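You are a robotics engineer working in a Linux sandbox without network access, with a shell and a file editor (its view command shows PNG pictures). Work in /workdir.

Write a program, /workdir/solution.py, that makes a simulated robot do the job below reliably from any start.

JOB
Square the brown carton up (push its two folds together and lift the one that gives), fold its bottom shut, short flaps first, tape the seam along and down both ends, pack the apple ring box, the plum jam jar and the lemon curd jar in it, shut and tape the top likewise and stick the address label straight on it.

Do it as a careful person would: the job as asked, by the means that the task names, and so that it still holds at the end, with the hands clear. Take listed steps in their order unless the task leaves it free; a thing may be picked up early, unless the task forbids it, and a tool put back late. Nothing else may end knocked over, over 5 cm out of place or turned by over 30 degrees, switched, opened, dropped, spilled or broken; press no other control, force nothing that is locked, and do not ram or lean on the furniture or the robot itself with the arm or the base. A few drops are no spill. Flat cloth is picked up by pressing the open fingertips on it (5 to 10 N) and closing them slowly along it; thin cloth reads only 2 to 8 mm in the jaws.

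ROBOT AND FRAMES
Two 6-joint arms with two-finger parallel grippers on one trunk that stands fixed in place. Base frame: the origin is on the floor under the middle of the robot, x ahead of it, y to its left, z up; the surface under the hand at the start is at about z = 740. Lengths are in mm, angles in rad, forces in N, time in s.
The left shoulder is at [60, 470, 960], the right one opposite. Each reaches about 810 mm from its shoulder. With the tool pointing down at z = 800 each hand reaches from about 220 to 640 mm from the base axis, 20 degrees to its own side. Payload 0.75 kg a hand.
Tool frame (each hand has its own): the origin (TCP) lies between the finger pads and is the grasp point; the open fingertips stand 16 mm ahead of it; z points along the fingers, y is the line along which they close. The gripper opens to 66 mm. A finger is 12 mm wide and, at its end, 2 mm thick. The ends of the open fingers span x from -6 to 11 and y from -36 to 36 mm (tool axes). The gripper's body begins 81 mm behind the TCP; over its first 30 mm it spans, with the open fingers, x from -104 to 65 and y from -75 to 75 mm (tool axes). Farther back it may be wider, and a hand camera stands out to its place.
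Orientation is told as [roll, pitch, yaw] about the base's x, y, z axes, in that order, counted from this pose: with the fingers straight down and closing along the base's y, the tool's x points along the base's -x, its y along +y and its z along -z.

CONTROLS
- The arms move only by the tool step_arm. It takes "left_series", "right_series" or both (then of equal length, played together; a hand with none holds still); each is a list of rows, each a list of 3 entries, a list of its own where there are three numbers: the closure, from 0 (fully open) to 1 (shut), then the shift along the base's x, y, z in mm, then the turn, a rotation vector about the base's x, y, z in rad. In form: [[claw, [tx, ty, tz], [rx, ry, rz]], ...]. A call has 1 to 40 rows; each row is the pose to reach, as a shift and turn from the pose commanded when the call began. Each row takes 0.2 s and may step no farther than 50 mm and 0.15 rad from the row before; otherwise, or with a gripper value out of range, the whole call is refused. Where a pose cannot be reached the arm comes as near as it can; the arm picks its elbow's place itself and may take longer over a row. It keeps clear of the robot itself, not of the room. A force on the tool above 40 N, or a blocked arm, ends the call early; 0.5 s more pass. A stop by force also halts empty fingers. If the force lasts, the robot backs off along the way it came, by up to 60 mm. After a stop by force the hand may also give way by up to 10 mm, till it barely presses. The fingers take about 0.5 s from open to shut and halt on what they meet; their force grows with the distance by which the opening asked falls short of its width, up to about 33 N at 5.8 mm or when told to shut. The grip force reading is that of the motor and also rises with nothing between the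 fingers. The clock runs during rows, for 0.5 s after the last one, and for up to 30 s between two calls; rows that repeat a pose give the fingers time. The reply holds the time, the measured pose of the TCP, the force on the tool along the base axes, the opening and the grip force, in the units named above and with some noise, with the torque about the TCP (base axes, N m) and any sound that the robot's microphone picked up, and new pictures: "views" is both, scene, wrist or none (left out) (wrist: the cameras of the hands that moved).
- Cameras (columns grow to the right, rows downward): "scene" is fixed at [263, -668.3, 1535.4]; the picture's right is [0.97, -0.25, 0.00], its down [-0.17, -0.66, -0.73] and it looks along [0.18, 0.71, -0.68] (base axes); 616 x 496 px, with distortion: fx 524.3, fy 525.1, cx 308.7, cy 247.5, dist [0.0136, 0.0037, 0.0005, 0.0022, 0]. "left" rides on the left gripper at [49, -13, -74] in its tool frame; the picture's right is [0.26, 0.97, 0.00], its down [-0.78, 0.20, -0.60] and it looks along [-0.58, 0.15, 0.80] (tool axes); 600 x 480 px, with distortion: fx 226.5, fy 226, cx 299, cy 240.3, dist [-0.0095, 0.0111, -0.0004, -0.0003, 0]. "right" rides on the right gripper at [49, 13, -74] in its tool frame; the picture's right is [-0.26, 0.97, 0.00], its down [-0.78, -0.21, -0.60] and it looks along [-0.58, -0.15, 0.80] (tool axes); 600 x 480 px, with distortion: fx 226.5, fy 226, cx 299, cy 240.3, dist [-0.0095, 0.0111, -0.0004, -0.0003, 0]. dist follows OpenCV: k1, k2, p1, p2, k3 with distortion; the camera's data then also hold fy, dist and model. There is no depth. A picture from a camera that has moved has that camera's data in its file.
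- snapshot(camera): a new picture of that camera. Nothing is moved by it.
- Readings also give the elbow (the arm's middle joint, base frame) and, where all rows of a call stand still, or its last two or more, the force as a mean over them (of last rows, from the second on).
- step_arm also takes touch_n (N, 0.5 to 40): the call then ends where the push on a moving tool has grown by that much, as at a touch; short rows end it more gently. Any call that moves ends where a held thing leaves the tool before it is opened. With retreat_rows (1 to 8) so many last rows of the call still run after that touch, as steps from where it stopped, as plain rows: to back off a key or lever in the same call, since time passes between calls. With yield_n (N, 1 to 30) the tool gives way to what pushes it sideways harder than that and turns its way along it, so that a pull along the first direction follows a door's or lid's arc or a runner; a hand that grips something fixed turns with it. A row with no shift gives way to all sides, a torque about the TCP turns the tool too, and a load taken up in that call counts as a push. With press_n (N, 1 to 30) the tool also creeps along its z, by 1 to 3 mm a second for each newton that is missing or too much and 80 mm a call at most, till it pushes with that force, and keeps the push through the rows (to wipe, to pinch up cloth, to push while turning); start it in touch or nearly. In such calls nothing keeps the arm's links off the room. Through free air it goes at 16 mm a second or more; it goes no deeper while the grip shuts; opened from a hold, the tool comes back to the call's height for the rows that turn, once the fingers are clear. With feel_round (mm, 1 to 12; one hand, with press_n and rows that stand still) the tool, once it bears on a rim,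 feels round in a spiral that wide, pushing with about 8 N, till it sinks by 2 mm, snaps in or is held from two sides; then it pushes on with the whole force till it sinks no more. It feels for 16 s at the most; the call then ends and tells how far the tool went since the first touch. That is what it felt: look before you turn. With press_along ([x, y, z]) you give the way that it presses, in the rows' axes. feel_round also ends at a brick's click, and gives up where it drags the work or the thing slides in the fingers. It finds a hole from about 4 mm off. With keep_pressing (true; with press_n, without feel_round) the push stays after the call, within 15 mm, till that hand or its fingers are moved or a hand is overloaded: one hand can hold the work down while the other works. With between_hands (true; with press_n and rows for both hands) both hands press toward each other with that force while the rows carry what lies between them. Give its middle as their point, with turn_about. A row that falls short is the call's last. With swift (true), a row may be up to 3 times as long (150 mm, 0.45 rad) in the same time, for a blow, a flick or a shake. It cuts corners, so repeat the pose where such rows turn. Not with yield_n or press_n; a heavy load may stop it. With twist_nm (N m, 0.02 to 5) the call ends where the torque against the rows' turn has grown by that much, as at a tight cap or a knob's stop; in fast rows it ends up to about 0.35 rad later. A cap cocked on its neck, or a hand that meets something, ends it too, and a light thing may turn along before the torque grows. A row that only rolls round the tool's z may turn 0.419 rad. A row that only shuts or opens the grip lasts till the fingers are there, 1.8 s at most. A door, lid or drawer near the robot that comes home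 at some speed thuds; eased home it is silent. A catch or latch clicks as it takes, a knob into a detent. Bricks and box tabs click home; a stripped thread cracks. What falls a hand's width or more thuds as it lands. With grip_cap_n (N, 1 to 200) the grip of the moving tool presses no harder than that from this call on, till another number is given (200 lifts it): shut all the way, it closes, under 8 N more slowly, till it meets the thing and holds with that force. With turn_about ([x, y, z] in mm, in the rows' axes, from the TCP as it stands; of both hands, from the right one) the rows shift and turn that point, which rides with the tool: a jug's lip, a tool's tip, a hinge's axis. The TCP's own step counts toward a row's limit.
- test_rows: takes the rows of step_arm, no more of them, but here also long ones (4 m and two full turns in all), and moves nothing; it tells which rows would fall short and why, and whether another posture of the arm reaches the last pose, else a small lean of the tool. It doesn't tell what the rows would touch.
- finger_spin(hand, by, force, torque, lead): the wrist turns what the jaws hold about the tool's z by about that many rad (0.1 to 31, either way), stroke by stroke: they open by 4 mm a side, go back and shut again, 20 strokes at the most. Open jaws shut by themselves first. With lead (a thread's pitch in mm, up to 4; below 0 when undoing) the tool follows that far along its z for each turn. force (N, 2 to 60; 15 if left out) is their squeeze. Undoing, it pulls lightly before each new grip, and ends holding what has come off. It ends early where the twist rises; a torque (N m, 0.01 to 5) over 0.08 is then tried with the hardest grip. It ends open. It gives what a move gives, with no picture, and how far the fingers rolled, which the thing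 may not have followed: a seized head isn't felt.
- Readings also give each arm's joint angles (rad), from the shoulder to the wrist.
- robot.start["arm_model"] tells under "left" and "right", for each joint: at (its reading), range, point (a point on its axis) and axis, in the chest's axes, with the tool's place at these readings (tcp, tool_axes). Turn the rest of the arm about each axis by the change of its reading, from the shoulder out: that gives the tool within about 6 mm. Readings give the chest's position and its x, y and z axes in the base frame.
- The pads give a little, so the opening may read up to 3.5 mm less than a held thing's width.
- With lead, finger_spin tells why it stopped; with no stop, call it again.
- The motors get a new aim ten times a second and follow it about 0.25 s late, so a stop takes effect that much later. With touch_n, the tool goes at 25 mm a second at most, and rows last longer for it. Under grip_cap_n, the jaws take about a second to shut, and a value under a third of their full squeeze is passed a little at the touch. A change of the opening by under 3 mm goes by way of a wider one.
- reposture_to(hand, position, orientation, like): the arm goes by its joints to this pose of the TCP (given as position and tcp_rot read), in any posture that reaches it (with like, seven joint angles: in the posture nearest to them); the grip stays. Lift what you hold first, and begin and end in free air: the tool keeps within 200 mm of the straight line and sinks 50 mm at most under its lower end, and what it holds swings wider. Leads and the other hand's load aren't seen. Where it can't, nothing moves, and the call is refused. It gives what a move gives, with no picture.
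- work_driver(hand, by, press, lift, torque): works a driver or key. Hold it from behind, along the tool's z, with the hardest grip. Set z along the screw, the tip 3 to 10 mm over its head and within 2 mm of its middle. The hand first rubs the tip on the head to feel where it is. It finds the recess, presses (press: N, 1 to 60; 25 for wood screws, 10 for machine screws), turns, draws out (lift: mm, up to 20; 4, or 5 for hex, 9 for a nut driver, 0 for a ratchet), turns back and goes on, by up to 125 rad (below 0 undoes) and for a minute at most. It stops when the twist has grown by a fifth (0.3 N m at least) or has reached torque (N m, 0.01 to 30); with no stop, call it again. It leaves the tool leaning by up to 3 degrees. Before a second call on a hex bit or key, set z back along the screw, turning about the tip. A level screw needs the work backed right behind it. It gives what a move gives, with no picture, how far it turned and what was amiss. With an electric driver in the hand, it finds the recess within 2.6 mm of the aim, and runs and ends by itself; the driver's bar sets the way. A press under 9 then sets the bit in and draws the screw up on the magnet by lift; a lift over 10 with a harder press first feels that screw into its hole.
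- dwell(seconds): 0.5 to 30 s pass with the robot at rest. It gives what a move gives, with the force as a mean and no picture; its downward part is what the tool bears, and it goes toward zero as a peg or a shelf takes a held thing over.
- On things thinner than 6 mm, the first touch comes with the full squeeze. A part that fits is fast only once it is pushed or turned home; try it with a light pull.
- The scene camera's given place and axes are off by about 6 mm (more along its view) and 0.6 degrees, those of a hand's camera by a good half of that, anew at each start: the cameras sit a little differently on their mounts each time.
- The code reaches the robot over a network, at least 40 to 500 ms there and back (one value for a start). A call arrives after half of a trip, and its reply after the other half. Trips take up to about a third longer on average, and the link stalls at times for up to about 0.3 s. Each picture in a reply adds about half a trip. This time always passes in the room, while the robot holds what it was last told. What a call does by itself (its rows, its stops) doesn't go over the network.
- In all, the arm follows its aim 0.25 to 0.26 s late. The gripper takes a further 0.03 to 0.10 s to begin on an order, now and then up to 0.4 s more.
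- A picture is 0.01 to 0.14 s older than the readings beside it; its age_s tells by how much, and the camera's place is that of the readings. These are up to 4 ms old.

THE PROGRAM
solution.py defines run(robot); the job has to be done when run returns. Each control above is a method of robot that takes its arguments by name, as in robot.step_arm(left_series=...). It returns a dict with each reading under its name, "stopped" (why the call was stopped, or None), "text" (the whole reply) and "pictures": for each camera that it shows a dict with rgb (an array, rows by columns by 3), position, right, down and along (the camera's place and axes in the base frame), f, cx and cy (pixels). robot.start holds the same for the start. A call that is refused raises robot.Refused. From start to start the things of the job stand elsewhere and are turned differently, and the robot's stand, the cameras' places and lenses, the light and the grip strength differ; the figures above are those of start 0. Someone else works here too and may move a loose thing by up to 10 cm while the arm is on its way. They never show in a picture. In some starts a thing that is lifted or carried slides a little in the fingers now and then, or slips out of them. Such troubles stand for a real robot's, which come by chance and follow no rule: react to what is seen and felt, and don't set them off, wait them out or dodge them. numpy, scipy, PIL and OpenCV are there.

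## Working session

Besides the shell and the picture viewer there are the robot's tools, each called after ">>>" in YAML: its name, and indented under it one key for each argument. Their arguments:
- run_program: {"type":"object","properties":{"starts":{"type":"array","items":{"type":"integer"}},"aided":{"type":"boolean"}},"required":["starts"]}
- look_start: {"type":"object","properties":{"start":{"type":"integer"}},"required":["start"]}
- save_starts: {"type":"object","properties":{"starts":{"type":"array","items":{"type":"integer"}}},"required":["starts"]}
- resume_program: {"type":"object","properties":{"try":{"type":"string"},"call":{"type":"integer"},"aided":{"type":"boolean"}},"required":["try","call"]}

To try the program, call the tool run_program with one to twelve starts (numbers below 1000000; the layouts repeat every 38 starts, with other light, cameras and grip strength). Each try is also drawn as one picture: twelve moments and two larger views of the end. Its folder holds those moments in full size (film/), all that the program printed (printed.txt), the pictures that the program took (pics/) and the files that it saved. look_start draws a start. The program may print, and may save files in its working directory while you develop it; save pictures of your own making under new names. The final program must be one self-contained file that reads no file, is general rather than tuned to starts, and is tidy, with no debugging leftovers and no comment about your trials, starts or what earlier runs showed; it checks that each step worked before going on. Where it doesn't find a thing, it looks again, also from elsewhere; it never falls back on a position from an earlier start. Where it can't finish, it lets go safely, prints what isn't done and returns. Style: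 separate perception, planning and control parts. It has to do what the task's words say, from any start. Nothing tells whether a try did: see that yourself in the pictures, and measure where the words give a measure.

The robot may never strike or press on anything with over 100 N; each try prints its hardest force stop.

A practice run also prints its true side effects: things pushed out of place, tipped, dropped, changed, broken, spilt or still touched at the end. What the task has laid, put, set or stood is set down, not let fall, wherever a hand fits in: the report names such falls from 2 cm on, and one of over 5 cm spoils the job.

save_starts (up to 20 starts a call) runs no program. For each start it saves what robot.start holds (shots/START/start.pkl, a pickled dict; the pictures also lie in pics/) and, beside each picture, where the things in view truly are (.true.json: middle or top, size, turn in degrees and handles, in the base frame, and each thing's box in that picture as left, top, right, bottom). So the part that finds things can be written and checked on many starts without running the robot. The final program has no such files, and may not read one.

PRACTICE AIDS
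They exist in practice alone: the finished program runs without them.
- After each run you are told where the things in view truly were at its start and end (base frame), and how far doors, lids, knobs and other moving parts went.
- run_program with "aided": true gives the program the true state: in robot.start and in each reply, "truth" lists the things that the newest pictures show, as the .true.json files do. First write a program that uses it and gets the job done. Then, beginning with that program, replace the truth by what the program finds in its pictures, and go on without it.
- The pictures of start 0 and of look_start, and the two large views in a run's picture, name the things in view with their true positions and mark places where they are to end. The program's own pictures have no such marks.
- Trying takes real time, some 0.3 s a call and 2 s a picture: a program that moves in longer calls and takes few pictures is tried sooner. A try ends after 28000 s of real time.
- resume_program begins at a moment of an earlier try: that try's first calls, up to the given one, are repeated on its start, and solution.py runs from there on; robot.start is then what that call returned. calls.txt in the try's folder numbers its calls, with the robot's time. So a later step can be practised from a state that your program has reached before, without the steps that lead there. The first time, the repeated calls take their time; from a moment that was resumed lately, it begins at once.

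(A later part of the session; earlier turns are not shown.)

```bash
cd /workdir && ls && wc src/*.py dev/*.py && cat src/4_plan.py
```

```text
__pycache__
data
dev
pics
runs
shots
solution.py
src
start0
tmp
   215    997   7232 src/0_geometry.py
   252   1656  12534 src/1_view.py
   357   2506  18262 src/2_things.py
    86    502   4176 src/3_route.py
   315   1993  14310 src/4_plan.py
   290   1421  13304 src/5_control.py
   778   4369  38561 src/6_job.py
    24     84   1213 dev/base0.py
    90    294   6373 dev/cal.py
    28    116   1862 dev/cal2.py
    24     88   1342 dev/cal3.py
    14     44    877 dev/cal4.py
    14     26    806 dev/e1.py
    15     54   1042 dev/e10.py
    15     66   1040 dev/e11.py
    19     56   1234 dev/e2.py
    10     19    418 dev/e3.py
    16     66    934 dev/e4.py
    30     95   2165 dev/e5.py
    22     60   1459 dev/e6.py
    14     39    764 dev/e7.py
    31    102   2324 dev/e8.py
    19     72   1259 dev/e9.py
    26    103   1427 dev/fake.py
    12     34    488 dev/gun.py
    13     39    723 dev/gv.py
   141    676   9325 dev/hook.py
     6     27    525 dev/je.py
   249    818  18284 dev/job.py
    50    157   2425 dev/kin.py
   182    872  11754 dev/lib.py
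    39    149   2676 dev/plan.py
    68    381   5052 dev/sim.py
    30     95   2165 dev/sq_ok.py
    13     48    830 dev/sv.py
    23     51   1369 dev/vis.py
    16     44    936 dev/x1.py
    17     74   1217 dev/x2.py
     1      1      8 dev/x3.py
  3564  18294 192695 total


# =============================================================================
# Planning: poses
# =============================================================================

EYE = vec(49, 0, -74)    # a hand's camera, tool frame


def viewpoint(eye, target, roll):
    """Pose that shows the target in the half of the picture that the fingers leave free."""
    z = unit(target - eye)
    y = unit(np.cross(heading(roll), z))
    R = np.column_stack([np.cross(y, z), y, z]) @ turn(Y, 10)
    return Pose(eye - R @ EYE, R)


def viewpoints(space, target, distance, tilts, sides=range(0, 360, 30), flipped=False):
    """Reachable, free postures that look at a target from several sides: (posture, pose)."""
    found = []
    for tilt, side, roll in itertools.product(tilts, sides, range(0, 360, 30)):
        eye = target + distance * (heading(side) * sin(tilt) + Z * cos(tilt))
        pose = viewpoint(eye, target, roll)
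        q = space.chain.solve(pose, flipped)
        if space.chain.room(q) > 0.12 and abs(q[4]) > 0.4:
            found.append((q, pose))
    clear = space.clearance(np.array([q for q, _ in found])) if found else []
    return [option for option, c in zip(found, clear) if c > 35]


def varied(options, start, count):
    """Some of the options (posture, pose) that differ the most, in a short order."""
    chosen = [min(options, key=lambda o: length([o[0], start]))]
    while len(chosen) < count:
        chosen.append(max(options, key=lambda o: min(norm((o[0] - c[0]) * (3, 3, 3, 1.2, 1.5, 0.7))
                                                     for c in chosen)))
    return min(itertools.permutations(chosen), key=lambda way: length([start] + [q for q, _ in way]))


class Scene:
    """What is known of the table: the mat, the loose things' places (x, y, yaw) and the carton."""

    def __init__(self, mat):
        self.mat, self.places, self.carton = mat, {}, None

    @property
    def edge(self):
        """The table's near edge."""
        return self.mat[0] - 202

    def spot(self, rolls):
        """Place (x, y, yaw) where the hands can work on the carton, clear of the goods on the table.

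        For taping it is turned, which keeps the right wrist from coming straight.
        """
        if not any(name in self.places for name in GOODS):
            return vec(430, -55, -30)
        return vec(max(392, self.edge + 72), *((-120, 0), (-125, -18), (-120, 0), (-145, 0))[rolls])

    @property
    def furniture(self):
        x, y, _ = self.mat
        leaflet = turn(Y, 36)
        return [slab(self.edge, 1000, -1200, y + 495, MAT), slab(self.edge, 1000, -1200, y - 430, 830),
                Box(vec(x + 205, y, TABLE) + leaflet @ vec(60, 0, 165), vec(60, 300, 165), leaflet)]

    def solids(self, *without):
        """Boxes round everything but the named things."""
        things = [part for name, place in self.places.items() if name not in without
                  for part in (gun_parts(place) if name == GUN else [solid(name, place)])]
        return self.furniture + things + ([self.carton.solid] if self.carton and "carton" not in without else [])


def solid(name, place):
    length, width, height = KINDS[name].size
    if name == LABEL:
        return box(level(place, 777.5) + heading(place[2]) * 14, (142, 120, 75), place[2])
    return box(level(place, TABLE + height / 2), (length, width, height), place[2])


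def gun_parts(place):
    gun = lying_gun(place)
    return [box(gun.p + gun.R @ middle, size, place[2]) for middle, size in
            ((vec(34, 10, -2), (100, 100, 54)), (vec(110, -32, -2), (84, 62, 54)), (vec(-88, -16, -7), (136, 24, 42)))]


def footprint(thing):
    """Points round and in the base of an upright box."""
    grid = [np.linspace(-half, half, 2 + int(half / 10)) for half in thing.half[:2]]
    return level(thing.centre, MAT + 5) + np.array(list(itertools.product(*grid, [0]))) @ thing.R.T


def apart(thing, others):
    return min((distances(footprint(thing), other).min() for other in others), default=999)


def left_at_fold(p, u, tilt):
    """Pose of the left hand behind its fold, with the lower of its cameras over the carton."""
    R = lean(u, tilt) @ turn(Z, 180)
    return tip(p - R[:, 0] * 2 * FINGERTIP[0], R)


def at_folds(place, back, height):
    """Poses of the left and right hands behind the flat carton's folds."""
    middle, u = level(place, MAT + height), heading(place[2])
    return (left_at_fold(middle - u * (185 + back), u, 14), tip(middle + u * (185 + back), lean(-u, 40)))


def squaring_room(scene, spaces, place):
    """Balls (middles, radii) that the flat carton there and the hands at its folds fill, or None."""
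    flat = solid(FLAT_CARTON, place)
    fixed = scene.solids(FLAT_CARTON, *GOODS)[1:]
    points = footprint(flat)
    past_mat = at_folds(place, 0, 0)[0].p[1] - scene.mat[1] - MAT_HALF[1]
    if (points[:, 0].min() < 205 or place[0] < scene.edge + 80 or apart(flat, fixed) < 12
            or -10 < past_mat < 16):    # there the left fingertips would catch on the mat's rim
        return None
    middles, radii = [points], [np.full(len(points), 10)]
    for hand, high, low in zip(HANDS, at_folds(place, 16, 40), at_folds(place, 6, -3)):
        space = spaces[hand].among(fixed)
        postures = trace(space.chain, [high, low], False)
        if postures is None or space.clearance(postures).min() < 4:
            return None
        balls = space.chain.balls(postures, space.hand_balls)
        middles, radii = middles + list(balls[0]), radii + [balls[1]] * len(postures)
    return np.vstack(middles), np.concatenate(radii)


def hinders(name, place, room, margin):
    return (distances(room[0], solid(name, place)) - room[1]).min() < margin


def plan_squaring(scene, spaces):
    """Where to square the carton with the least moving of things, and the room that this takes."""
    def effort(place):
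        return 0 if place is now else 50 + 0.25 * norm((place - now) * (1, 1, 6))

    now, best = scene.places[FLAT_CARTON], (np.inf, None, None)
    options = [vec(x, y, yaw) for x in range(340, 500, 20) for y in range(-280, -30, 15)
               for yaw in (now[2],)]
    for place in [now] + sorted(options, key=effort):
        if effort(place) >= best[0]:
            break
        spare = [ZERO] if place is now else [vec(10, -10, 0), vec(-10, 10, 0)]
        rooms = [squaring_room(scene, spaces, place + d) for d in spare]
        if all(rooms):
            room = tuple(map(np.concatenate, zip(*rooms)))
            moves = sum(hinders(name, scene.places[name], room, 3) or in_the_way(scene, name, scene.places[name])
                        for name in GOODS)
            best = min(best, (effort(place) + 110 * moves, place, room), key=lambda option: option[0])
    return best[1:]


def squeezing(crease, u, opened, rocked, tilts):
    """Poses at the folds, and the line between them, for a carton that rocks on a crease."""
    left = crease + 210 * (-u * cos(rocked) + Z * sin(rocked))
    right = crease + 160 * (u * cos(opened - rocked) + Z * sin(opened - rocked))
    line = unit(right - left)
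    return left_at_fold(left - line * 5, u, tilts[0]), tip(right + line * 4 + Z, lean(-u, tilts[1])), line


def clamping(middle, yaw, roll, half_gap, tilt):
    """Poses of both hands at the long walls; at a roll of 0 the fingertips are side by side."""
    R = turn(Z, yaw) @ turn(Y, roll)
    return {hand: tip(middle + R[:, 1] * half_gap * side, R @ lean(-Y * side, tilt))
            for hand, side in zip(HANDS, (1, -1))}


def steeper_between(a, b):
    """A pose half way, steep enough for the wrist to stay bent."""
    p, R = between(a, b, 0.5)
    return Pose(p, turn(unit(np.cross(Z, R[:, 2])), 18) @ R)


def behind_flap(crease, inward, radius, angle):
    """Point just outside a flap that is folded inward by an angle."""
    return crease + radius * (Z * cos(angle) + inward * sin(angle)) - 4 * (inward * cos(angle) - Z * sin(angle))


def at_near_flap(carton, angle):
    """Pose of the shut left hand behind the near short flap."""
    crease = carton.rim - carton.e * carton.LONG - carton.n * 20 - Z * 4
    return tip(behind_flap(crease, carton.e, 55, angle), lean(heading(carton.yaw - 15), 56) @ turn(Z, -30))


def at_far_flap(carton, angle, radius=71):
    """Pose of the open right hand with its farther finger behind the far short flap."""
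    R = turn(carton.e, np.interp(angle, (20, 60), (20, 10))) @ lean(-carton.n, 0)
    point = behind_flap(carton.rim + carton.e * carton.LONG - carton.n * 20 - Z * 4, -carton.e, radius, angle)
    return tip(point - carton.e * 33 - R[:, 0] * FINGERTIP[0], R)


def at_left_flap(carton, angle, radius):
    """Pose of the open left hand with its lower finger behind the left long flap."""
    R = lean(heading(carton.yaw - 72), 48) @ turn(Z, -90)
    point = behind_flap(carton.rim + carton.n * 82 - carton.e * 16, -carton.n, radius, angle)
    return tip(point - R[:, 1] * np.sign(R[2, 1]) * 34 - R[:, 0] * FINGERTIP[0], R)


Hold = namedtuple("Hold", "tilt along cant")    # the hand's lean, its place along the box, its lean sideways
PACKING_HOLD = Hold(24, 22, 0)
HOLDS = [Hold(tilt, along, cant) for cant in (0, 12, -12, 22, -22)
         for tilt, along in ((24, 0), (24, -34), (34, -34), (44, -34))]


def grasp(name, place, toward, hold):
    """Pose that grips one of the goods by its top, leaning toward a heading."""
    R = turn(heading(toward), hold.cant) @ lean(heading(toward), hold.tilt)
    top = level(place, KINDS[name].top) + heading(toward) * hold.along * (name == APPLES)
    return Pose(top - Z * 8 - R[:, 0] * FINGERTIP[0], R)


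def grasp_headings(scene, space, name, place, hold):
    """Headings with which a hand can take a thing up or set it down, the most reachable first."""
    def crowding(toward):
        postures = trace(space.chain, [moved(grasp(name, place, toward, hold), Z * z) for z in (0, 70)], False)
        if postures is None:
            return None
        clear = space.clearance(postures).min()
        spare = min(space.chain.room(q) for q in postures)
        return None if clear < 3 else -min(clear, 25) - 100 * min(spare, 0.3) + 5 * abs(postures[0, 5])

    space = space.among(scene.solids(name))
    headings = place[2] + vec(0, 180) if name == APPLES else range(-180, 180, 20)
    scores = {toward: crowding(toward) for toward in headings}
    return sorted((toward for toward in scores if scores[toward] is not None), key=scores.get)


def in_the_way(scene, name, place):
    """Whether a thing there would hinder the work on the carton."""
    x, y, _ = scene.spot(0)
    return apart(solid(name, place), [slab(x - 150, x + 215, -900, y + 122, 900)]) < 0


def free_places(scene, name):
    """Places on the table for one of the goods, out of the way and with room round them."""
    others = scene.solids(name)[2:]
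    xs, ys = np.arange(max(scene.edge + 45, 270), 640, 20), np.arange(20, scene.mat[1] + 456, 15)
    for place in itertools.product(xs, ys, range(-90, 90, 30) if name == APPLES else [0]):
        thing = solid(name, place)
        corners = footprint(thing)
        if (corners[:, 0].min() > scene.edge + 12 and corners[:, 1].max() < scene.mat[1] + 483
                and not in_the_way(scene, name, place) and apart(thing, others) > 18):
            yield vec(*place)


Move = namedtuple("Move", "hand hold start_heading place end_heading")


def plan_move(scene, spaces, name, places):
    """How one hand can take one of the goods to the first of some places that allows it, or None."""
    ways = [(hand, hold, grasp_headings(scene, spaces[hand], name, scene.places[name], hold))
            for hold in HOLDS if name == APPLES or not hold.cant for hand in HANDS]
    ways = [way for way in ways if way[2]][:6]
    for place in places if ways else ():
        for hand, hold, starts in ways:
            ends = grasp_headings(scene, spaces[hand], name, place, hold._replace(cant=0))
            if ends:
                return Move(hand, hold, starts[0], place, ends[0])
    return None


def plan_parking(scene, spaces, name, room=None):
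    """A move that takes one of the goods out of the carton's way and of a room, toward the robot."""
    def cost(place):
        return (0.3 * norm((place - scene.places[name])[:2]) + 0.3 * place[0]
                + abs(footprint(solid(name, place))[:, 1].min() - 90))

    return plan_move(scene, spaces, name, (place for place in sorted(free_places(scene, name), key=cost)
                                           if not (room and hinders(name, place, room, 10))))


def plan_relay(scene, spaces, name):
    """A move that brings one of the goods to where the right hand, with some to spare, can take it."""
    places = sorted(free_places(scene, name), key=lambda place: norm(place[:2] - (310, 60)))
    return plan_move(scene, spaces, name, (
        place for place in places if place[0] < 480 and place[1] < 170
        and all(grasp_headings(scene, spaces[RIGHT], name, place + d, PACKING_HOLD)
                for d in (ZERO, vec(5, 5, 5), vec(0, -5, -5)))))


def in_carton(carton, name, end, side, inward, height):
    """Pose over a thing's place in the carton, tilted so that the hand passes the flaps."""
    tilt = turn(carton.n, -11 * end)
    R = tilt @ lean(carton.n * side, 24)
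    resting = 749 + (KINDS[name].size[2] - 8) * cos(11) + 26 * sin(11)
    return Pose(level(carton.middle, resting + height) + carton.e * (34 - inward) * end + carton.n * 35 * side
                - R[:, 0] * FINGERTIP[0], R)


GUN_GRIP = Pose(vec(-41, -16, -6), lean(X, 45) @ turn(Z, 180))    # the tool in the gun's frame


def compose(a, b):
    return Pose(a.p + a.R @ b.p, a.R @ b.R)


def inverse(a):
    return Pose(-a.p @ a.R, a.R.T)


def lying_gun(place):
    return Pose(level(place, GUN_HEIGHT), turn(Z, place[2]))


def gun_axes(carton, slant):
    """The gun's axes for taping toward the robot, with the handle slanted from the upright."""
    along = turn(carton.n, slant) @ -Z
    return np.column_stack([along, np.cross(-carton.n, along), -carton.n])


def label_grip(free_end, u, pitch, aside):
    """Pose that pinches the free end of a label that points along u; the hand comes from aside."""
    flat = turn(Z, aside) @ lean(u, 90) @ turn(Z, -90)
    return tip(free_end, turn(np.cross(Z, u), pitch) @ flat)
```

```bash
cd /workdir && sed -n 1,420p src/6_job.py
```

```text
# =============================================================================
# The job
# =============================================================================

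EVERY_WAY = np.ones(3)


def require(condition, complaint):
    if not condition:
        raise Trouble(complaint)


class Job:
    """The steps of the job, and the looks and moves that they share."""

    def __init__(self, robot):
        self.body = Body(robot)
        self.left, self.right = self.body.arms.values()
        self.scene = None
        self.in_hand = None    # the gun's pose in the right tool's frame, while it is held

    def steps(self):
        return [("find the things", self.survey),
                ("make room for the carton", self.make_room),
                ("square the carton up", self.square_up),
                ("stand the carton bottom up", self.roll),
                ("fold the bottom shut", self.fold_shut),
                ("tape the bottom", self.tape),
                ("lay the carton down", self.roll),
                ("stand the carton upright", self.roll),
                ("pack the goods", self.pack_goods),
                ("fold the top shut", self.fold_shut),
                ("tape the top", self.tape),
                ("stick the label on", self.stick_label)]

    # ---- looking ------------------------------------------------------------

    def travel(self, arm, pose, *without, **options):
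        self.body.travel(arm, pose, self.scene.solids(*without), **options)

    def space(self, arm, *without, closure=None):
        return self.body.space(arm, self.scene.solids(*without), closure)

    def pictures(self, *arms):
        return [self.body.snapshot(name) for name in ["scene"] + [arm.hand for arm in arms]]

    def rest(self, arm):
        """Bring a hand out of the way, to where its camera has the work in view."""
        side = -arm.chain.sign
        pose = viewpoint(vec(340, 290 if side > 0 else -430, 1090), vec(420, -115 + 170 * side, 800), 90 * side)
        self.travel(arm, pose, flipped=False, closure=0)

    def tour(self, arm, target, count, solids=None):
        """Pictures of a target from different sides."""
        solids = solids or self.scene.solids()
        options = [option for distance in (330, 400)
                   for option in viewpoints(self.body.space(arm, solids, 0), target, distance, (8, 25, 42))]
        for _, pose in varied(options, arm.goal, count) if options else ():
            try:
                self.body.travel(arm, pose, solids, False, 0)
            except Unreachable:
                continue
            yield self.body.snapshot(arm.hand)

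    def survey(self):
        """Calibrate the arms and cameras on the mat, and find the things round it."""
        mat = rough_mat([self.body.snapshot("scene")])
        if mat is None:
            mat = rough_mat(self.pictures(self.left, self.right))
        require(mat is not None, "the mat is not in view")
        self.scene = Scene(mat)
        unknown = [slab(0, 1000, -1200, 600, 830), slab(mat[0] + 200, 1000, mat[1] - 300, mat[1] + 300, 1005)]
        self.rest(self.right)
        views = []
        for count in (6, 4):
            for arm in self.left, self.right:
                views += self.tour(arm, level(mat, MAT), count, unknown)
                views += self.tour(arm, level(mat - Y * 340 * arm.chain.sign, 780), 1, unknown)
                self.rest(arm)
            views += self.pictures(self.left, self.right)
            errors, self.scene.mat, marks = calibrate(views, mat)
            good = [view.name for view, found in zip(views, marks) if found > 60]
            if min(good.count(hand) for hand in HANDS) >= 5:
                break
        else:
            raise Trouble("the cameras could not be calibrated")
        self.body.calibrate(errors)
        for name in (FLAT_CARTON, GUN, LABEL, *GOODS):
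            self.search(name, views)

    def search(self, name, views):
        """Find a thing anywhere on its part of the table, looking from more sides if need be."""
        side = {FLAT_CARTON: 0, GUN: -1}.get(name, 1)
        middle = self.scene.mat + Y * 330 * side
        place = find(views, name, middle, 230 if side > 0 else 160, self.scene.mat)
        if place is None:
            arm = self.left if side > 0 else self.right
            self.rest(self.body.other(arm))
            views = list(self.tour(arm, level(middle, 780), 3))
            self.rest(arm)
            place = find(views + self.pictures(), name, middle, 300, self.scene.mat)
        require(place is not None, f"the {name} is not to be seen")
        self.scene.places[name] = place

    def look_again(self, name, *arms):
        """Find a thing anew from where the hands are; tells how far it is from where it was."""
        before, views = self.scene.places[name], self.pictures(*arms)
        place = find(views, name, level(before, 0), 25, self.scene.mat)
        if place is None:
            self.search(name, views)
            return np.inf
        self.scene.places[name] = place
        turned = wrapped(place[2] - before[2], 180) if len(KINDS[name].yaws) > 1 else 0
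        return norm(np.r_[place[:2] - before[:2], turned])

    def look_at_carton(self, *arms, free=(), held=False):
        """Find the opened carton anew and tell how far it went; free hands may be moved for that.

        A carton that a hand holds cannot have gone far, so it keeps its place if it is hard to see.
        """
        before, views, best = self.scene.carton, self.pictures(*arms), (0, None)
        for span, arm in [(24, None), (45 if held else 120, None)] + [(120, arm) for arm in free]:
            if arm:
                views = list(self.tour(arm, before.middle, 2))
                self.rest(arm)
                views += self.pictures()
            carton, found = find_carton(views, before, span)
            best = max(best, (found.share * (found.count > 40), carton), key=lambda option: option[0])
            if best[0] > (0.5 if span < 40 else 0.46):
                break
        if best[0] > 0.41:
            self.scene.carton = best[1]
        else:
            require(held, "the carton is not to be seen as it should be")
        return norm(np.subtract(self.scene.carton[:3], before[:3]))

    # ---- moving the goods ---------------------------------------------------

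    def spaces(self, closure=0):
        return {arm.hand: self.space(arm, closure=closure) for arm in (self.left, self.right)}

    def pick(self, arm, name, toward, hold):
        """Take one of the goods up; False if it has to be planned anew."""
        place = self.scene.places[name]
        self.rest(self.body.other(arm))
        self.travel(arm, moved(grasp(name, place, toward, hold), Z * 70), flipped=False, closure=0, margin=20)
        if self.look_again(name, arm) > 12:
            return False
        place = self.scene.places[name]
        if name == APPLES:
            toward += wrapped(place[2] - toward, 180)
        pose = grasp(name, place, toward, hold)
        arm.go(moved(pose, Z * 30), step=14)
        arm.settle(1)
        arm.go(pose, step=6)
        arm.grip(1)
        thing = solid(name, place)
        along = [-32, 0, 32] if name == APPLES else [0]
        balls = [[*(thing.centre + thing.R[:, 0] * s - pose.p) @ pose.R, 44] for s in along]
        arm.carry(0.15, (thing.centre - pose.p) @ pose.R, balls, ZERO)
        arm.go(moved(grasp(name, place, toward, hold), Z * 30), step=8)
        if not 40 < arm.gap < 56:
            arm.let_go()
            arm.grip(0)
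            arm.shift(Z * 40)
            self.look_again(name, arm)
            return False
        del self.scene.places[name]
        return True

    def carry(self, arm, pose, height):
        """Carry what is held to a pose, in straight lines by way of a height if that can be done."""
        space = self.space(arm)
        for extra, drawn_in in itertools.product((0, 50), (0, 40, 80)):
            way = [Pose(level(p + unit(FLAT * (arm.chain.shoulder - p)) * drawn_in, height + extra), R)
                   for p, R in (arm.aim, pose)]
            if space.bend_for([arm.aim] + way + [pose], -30, [False]) is False and space.bend_for(way, 8, [False]) is False:
                return arm.go(*way, pose, step=20)
        return self.travel(arm, pose, flipped=False, margin=15)

    def move(self, name, plan):
        """Move one of the goods on the table, unless it is not where the plan takes it to be."""
        arm = self.body.arms[plan.hand]
        if not self.pick(arm, name, plan.start_heading, plan.hold):
            return
        on_mat = (np.abs(plan.place - self.scene.mat)[:2] < MAT_HALF + 10).all()
        pose = moved(grasp(name, plan.place, plan.end_heading, plan.hold._replace(cant=0)), Z * 2 * on_mat)
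        self.carry(arm, moved(pose, Z * 25), 895)
        arm.settle(1.5, 1)
        arm.let_go()
        arm.go(pose, step=5)
        arm.grip(0)
        arm.shift(Z * 70, step=12)
        self.scene.places[name] = plan.place
        self.look_again(name, arm)
        self.rest(arm)

    def pack_goods(self):
        """Pack with the right hand; the left one brings what is beyond its reach."""
        scene = self.scene
        for attempt in range(20):
            waiting = [name for name in GOODS if name in scene.places]
            if not waiting:
                return
            self.centre_carton(30)
            spaces = self.spaces()
            ready = {name: grasp_headings(scene, spaces[RIGHT], name, scene.places[name], PACKING_HOLD)
                     for name in waiting}
            name = next((name for name in waiting if ready[name]), None)
            if name is None:
                waiting.sort(key=lambda name: norm(scene.places[name][:2] - (310, 60)))
                plans = ((name, planner(scene, spaces, name))
                         for planner in (plan_relay, plan_parking) for name in waiting)
                name, plan = next((item for item in plans if item[1]), (None, None))
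                require(plan, f"the {waiting[0]} is out of reach")
                self.move(name, plan)
            elif self.pick(self.right, name, ready[name][0], PACKING_HOLD):
                second_jar = name != APPLES and not {JAM, CURD} & set(scene.places)
                self.put_in(name, -1 if name == APPLES else 1, -1 if second_jar else 1)
        raise Trouble("the goods could not be picked up")

    def put_in(self, name, end, side):
        """Set what the right hand holds down in the carton, toward an end and a side."""
        arm = self.right

        def over(inward, height):
            return in_carton(self.scene.carton, name, end, side, inward, height)

        self.carry(arm, over(20, 190), 1000)
        if self.look_at_carton(self.left, arm) > 1:
            arm.go(over(20, 190))
        arm.settle(1.5, 1)
        arm.go(over(12, 60), step=14)
        arm.go(over(0, 15), step=8)
        arm.let_go()
        arm.go(over(0, -2), step=4)
        arm.grip(0, hold=2, least=4)
        arm.go(over(4, 30), step=6)
        arm.go(over(19, 150), step=15)
        arm.shift(Z * 30)

    # ---- squaring -----------------------------------------------------------

    def make_room(self):
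        """Move the goods that are in the way, and slide the flat carton to where both hands reach it."""
        scene = self.scene
        for attempt in range(14):
            place, room = plan_squaring(scene, self.spaces(0.4))
            require(room, "there is no room to square the carton")
            hindering = [name for name in GOODS
                         if hinders(name, scene.places[name], room, 3) or in_the_way(scene, name, scene.places[name])]
            if hindering:
                plans = ((name, plan_parking(scene, self.spaces(), name, room)) for name in hindering)
                name, plan = next((item for item in plans if item[1]), (None, None))
                require(plan, f"the {hindering[0]} cannot be moved out of the way")
                self.move(name, plan)
            elif place is scene.places[FLAT_CARTON]:
                return
            else:
                self.slide_flat_carton(place)
        raise Trouble("the flat carton is out of reach")

    def slide_flat_carton(self, goal):
        def on_top(place, height):
            return tip(level(place, 754 + height), lean(heading(place[2] + 180), 12))

        arm, start = self.right, self.scene.places[FLAT_CARTON]
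        self.rest(self.left)
        self.travel(arm, on_top(start, 60), flipped=False, closure=0)
        if self.look_again(FLAT_CARTON, self.left, arm) > 12:
            return
        start = self.scene.places[FLAT_CARTON]
        arm.go(on_top(start, 8), step=15)
        arm.go(on_top(start, 0), push=-Z * 7, least=4)
        pull = unit_rows(level(goal - start, 0)) * 2.5
        for share in (0.3, 0.6, 0.85, 1):
            arm.go(on_top(start + (goal - start) * share, 0), push=pull - Z * 7, step=6, least=3, learn=FLAT)
        arm.go(Pose(arm.pose.p - arm.trim, arm.aim.R), push=ZERO, least=3)
        arm.shift(Z * 120)
        self.scene.places[FLAT_CARTON] = goal
        self.rest(arm)
        self.look_again(FLAT_CARTON, self.left, arm)

    def square_up(self):
        """Open the flat carton past square, so that it springs back to it, and leave it on a short wall."""
        body, scene, left, right = self.body, self.scene, self.left, self.right

        def squeeze(crease, u, opened, rocked, force, *tilts):
            *poses, line = squeezing(crease, u, opened, rocked, tilts)
            body.go({LEFT: poses[:1], RIGHT: poses[1:]}, {LEFT: line * force, RIGHT: -line * force}, step=10)

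        for height, force in (0, 16), (1.5, 17), (-1.5, 18), (3, 19), (0, 20), (-3, 20):
            self.make_room()
            for arm, pose in zip((left, right), at_folds(scene.places[FLAT_CARTON], 16, 70)):
                self.travel(arm, pose, flipped=False, closure=0.4, margin=15)
            if self.look_again(FLAT_CARTON, left, right) > 8:
                continue
            place = scene.places[FLAT_CARTON]
            u = heading(place[2])
            crease = level(place, MAT) + u * 25
            self.lift_fold(place, 6.8 + height, force)
            squeeze(crease, u, 35, 3, 11, 15, 40)
            if 355 < norm(left.tip - right.tip) < 373:
                break
            body.go({LEFT: [at_folds(place, 3, 0)[0]], RIGHT: [at_folds(place, 2, 9)[1]]}, step=8)
            body.go({hand: [pose] for hand, pose in zip(HANDS, at_folds(place, 14, 10))},
                    {LEFT: ZERO, RIGHT: ZERO}, least=3)
            body.go({hand: [pose] for hand, pose in zip(HANDS, at_folds(place, 16, 70))})
        else:
            raise Trouble("the fold does not give")
        del scene.places[FLAT_CARTON]
        for stage in (50, 10, 9, 18, 35), (70, 27, 7, 23, 35), (100, 43, 6, 42, 38), (135, 58, 8, 58, 46):
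            squeeze(crease, u, *stage)
        require(norm(left.tip - right.tip) < 185, "the carton slipped from between the hands")
        nearest = min(footprint(solid(name, scene.places[name]))[:, 1].min() for name in GOODS)
        spot = scene.spot(0)
        goal = vec(spot[0], min(spot[1] + 80, nearest - 62), MAT)
        for at, along in (crease + Z * 20, u), (goal + Z * 20, -Y), (goal, -Y):
            squeeze(at, along, 135, 58, 8, 58, 46)
        for stage in (125, 68, 3, 60, 52), (110, 75, 2, 60, 55), (100, 78, 0, 60, 55):
            squeeze(goal, -Y, *stage)
        right.shift(-Y * 35, step=10)
        body.go({LEFT: [moved(left.aim, vec(0, 35, 15))], RIGHT: [moved(right.aim, vec(0, -10, 60))]}, step=10)
        body.go({LEFT: [moved(left.aim, vec(-20, 60, 50))], RIGHT: [moved(right.aim, vec(-20, -50, 90))]})
        scene.carton = Carton(goal[0] - 3, goal[1] - 84, 0, 8, 0, OPEN, OPEN)

    def lift_fold(self, place, height, force):
        """Push the folds together, the right fingertips in the crack of theirs, and lift that one."""
        body, left, right = self.body, self.left, self.right
        u = heading(place[2])
        body.go({hand: [pose] for hand, pose in zip(HANDS, at_folds(place, 13, 20))}, step=15, learn=FLAT)
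        body.go({LEFT: [at_folds(place, 6, -4)[0]], RIGHT: [at_folds(place, 8, height)[1]]}, step=6)
        right.settle(0.6)
        body.go({LEFT: [at_folds(place, 3, -4)[0]], RIGHT: [at_folds(place, 2, height)[1]]},
                {LEFT: u * 6, RIGHT: -u * 8}, least=4)
        for angle, share in (4, 0.75), (8, 1):
            line = u * cos(angle) + Z * sin(angle)
            fold = level(place, MAT + height) - u * 185 + line * 372
            body.go({LEFT: [left.aim], RIGHT: [tip(fold, right.aim.R)]},
                    {LEFT: u * force * share * 0.7, RIGHT: -line * force * share}, step=8)

    # ---- moving the opened carton -------------------------------------------

    def reach_for_walls(self, poses_for, flipped, closure):
        """Bring both hands near the long walls, to poses that follow the carton as it is seen."""
        for attempt in range(4):
            for hand, pose in poses_for(self.scene.carton).items():
                self.travel(self.body.arms[hand], pose, flipped=flipped, closure=closure, margin=20)
            if self.look_at_carton(self.left, self.right) < 10:
                return
        raise Trouble("the carton does not stay in its place")

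    def clamp(self, poses, n, force, **options):
        self.body.go({hand: [step[hand] for step in poses] for hand in HANDS},
                     {LEFT: -n * force, RIGHT: n * force}, **options)

    def trim_together(self, mask):
        """Trim away what both hands miss in the mean, which leaves their squeeze as it is."""
        miss = (self.left.miss() + self.right.miss()) / 2
        for arm in self.left, self.right:
            arm.trim = np.clip(arm.trim + mask * miss, -25, 25)

    def roll(self):
        """Clamp the carton by its long walls and roll it a quarter turn away from the robot."""
        rolls = self.scene.carton.rolls
        ahead, above, first, last_tilt = ((0, 42, -90, 65), (-5, 15, -80, 50), (-18, 50, -90, 42))[rolls]

        def hold(carton):
            return carton.middle + carton.e * ahead + Z * above

        def wall(carton):
            return 82 + (0 if rolls % 2 else 100 * abs(sin(carton.skew)))

        if rolls == 1:
            self.centre_carton(45)
        else:
            self.look_at_carton(self.left, self.right, free=(self.right, self.left))
        self.reach_for_walls(lambda c: clamping(hold(c) + Z * 30, c.yaw, first, wall(c) + 36, 65), True, 0.2)
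        carton = self.scene.carton
        after = Carton(*self.scene.spot(rolls + 1), 0, rolls + 1, carton.bottom, carton.top)
        start = hold(carton)
        end = after.middle + after.e * above - Z * ahead
        self.clamp([clamping(start, carton.yaw, first, wall(carton) + 18, 65)], carton.n, 0, step=15)
        self.trim_together(EVERY_WAY)
        self.clamp([clamping(start, carton.yaw, first, 82, 65)], carton.n, 0, step=8)
        self.clamp([clamping(start, carton.yaw, first, 82, 65)], carton.n, 7, least=4)
        require(150 < norm(self.left.tip - self.right.tip) < 190, "the carton is not between the hands")

        def rolled(share, height):
            return clamping(level(start + (end - start) * share, height), carton.yaw + (after.yaw - carton.yaw) * share,
                            first + 90 * share, 82, 65 + (last_tilt - 65) * share)

        top = 945 if rolls else 955
        self.clamp([rolled(i / 9, top + min(0, end[2] + 40 - top) * max(0, i - 5) / 4) for i in range(10)],
                   after.n, 7, step=12)
        for height in range(32, -33, -8):
            self.trim_together(FLAT * (height > 10))
            self.clamp([rolled(1, end[2] + height)], after.n, 7, step=6)
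            borne = -(self.left.miss()[2] + self.right.miss()[2]) / 2
            if height == 32:
                unborne = borne
            elif borne - unborne > 4:
                break
        self.clamp([rolled(1, end[2] + height + 5)], after.n, 0, least=3)
        self.scene.carton = after
        self.leave_walls()

    def leave_walls(self):
        e, n = self.scene.carton.e, self.scene.carton.n
        for out, shift, step in (28, ZERO, 8), (45, Z * 70 - e * 10, 25):
            self.body.go({LEFT: [moved(self.left.aim, shift + n * out)],
                          RIGHT: [moved(self.right.aim, shift - n * out)]}, step=step)

    def centre_carton(self, tolerance):
        """Find the standing carton and, if it is too far off, slide it to the work spot between both hands."""
        def hold(carton, up=0, half_gap=82):
            return clamping(carton.middle + Z * (up + (-25 if carton.rolls == 1 else 25)), carton.yaw, 0, half_gap, 50)
```

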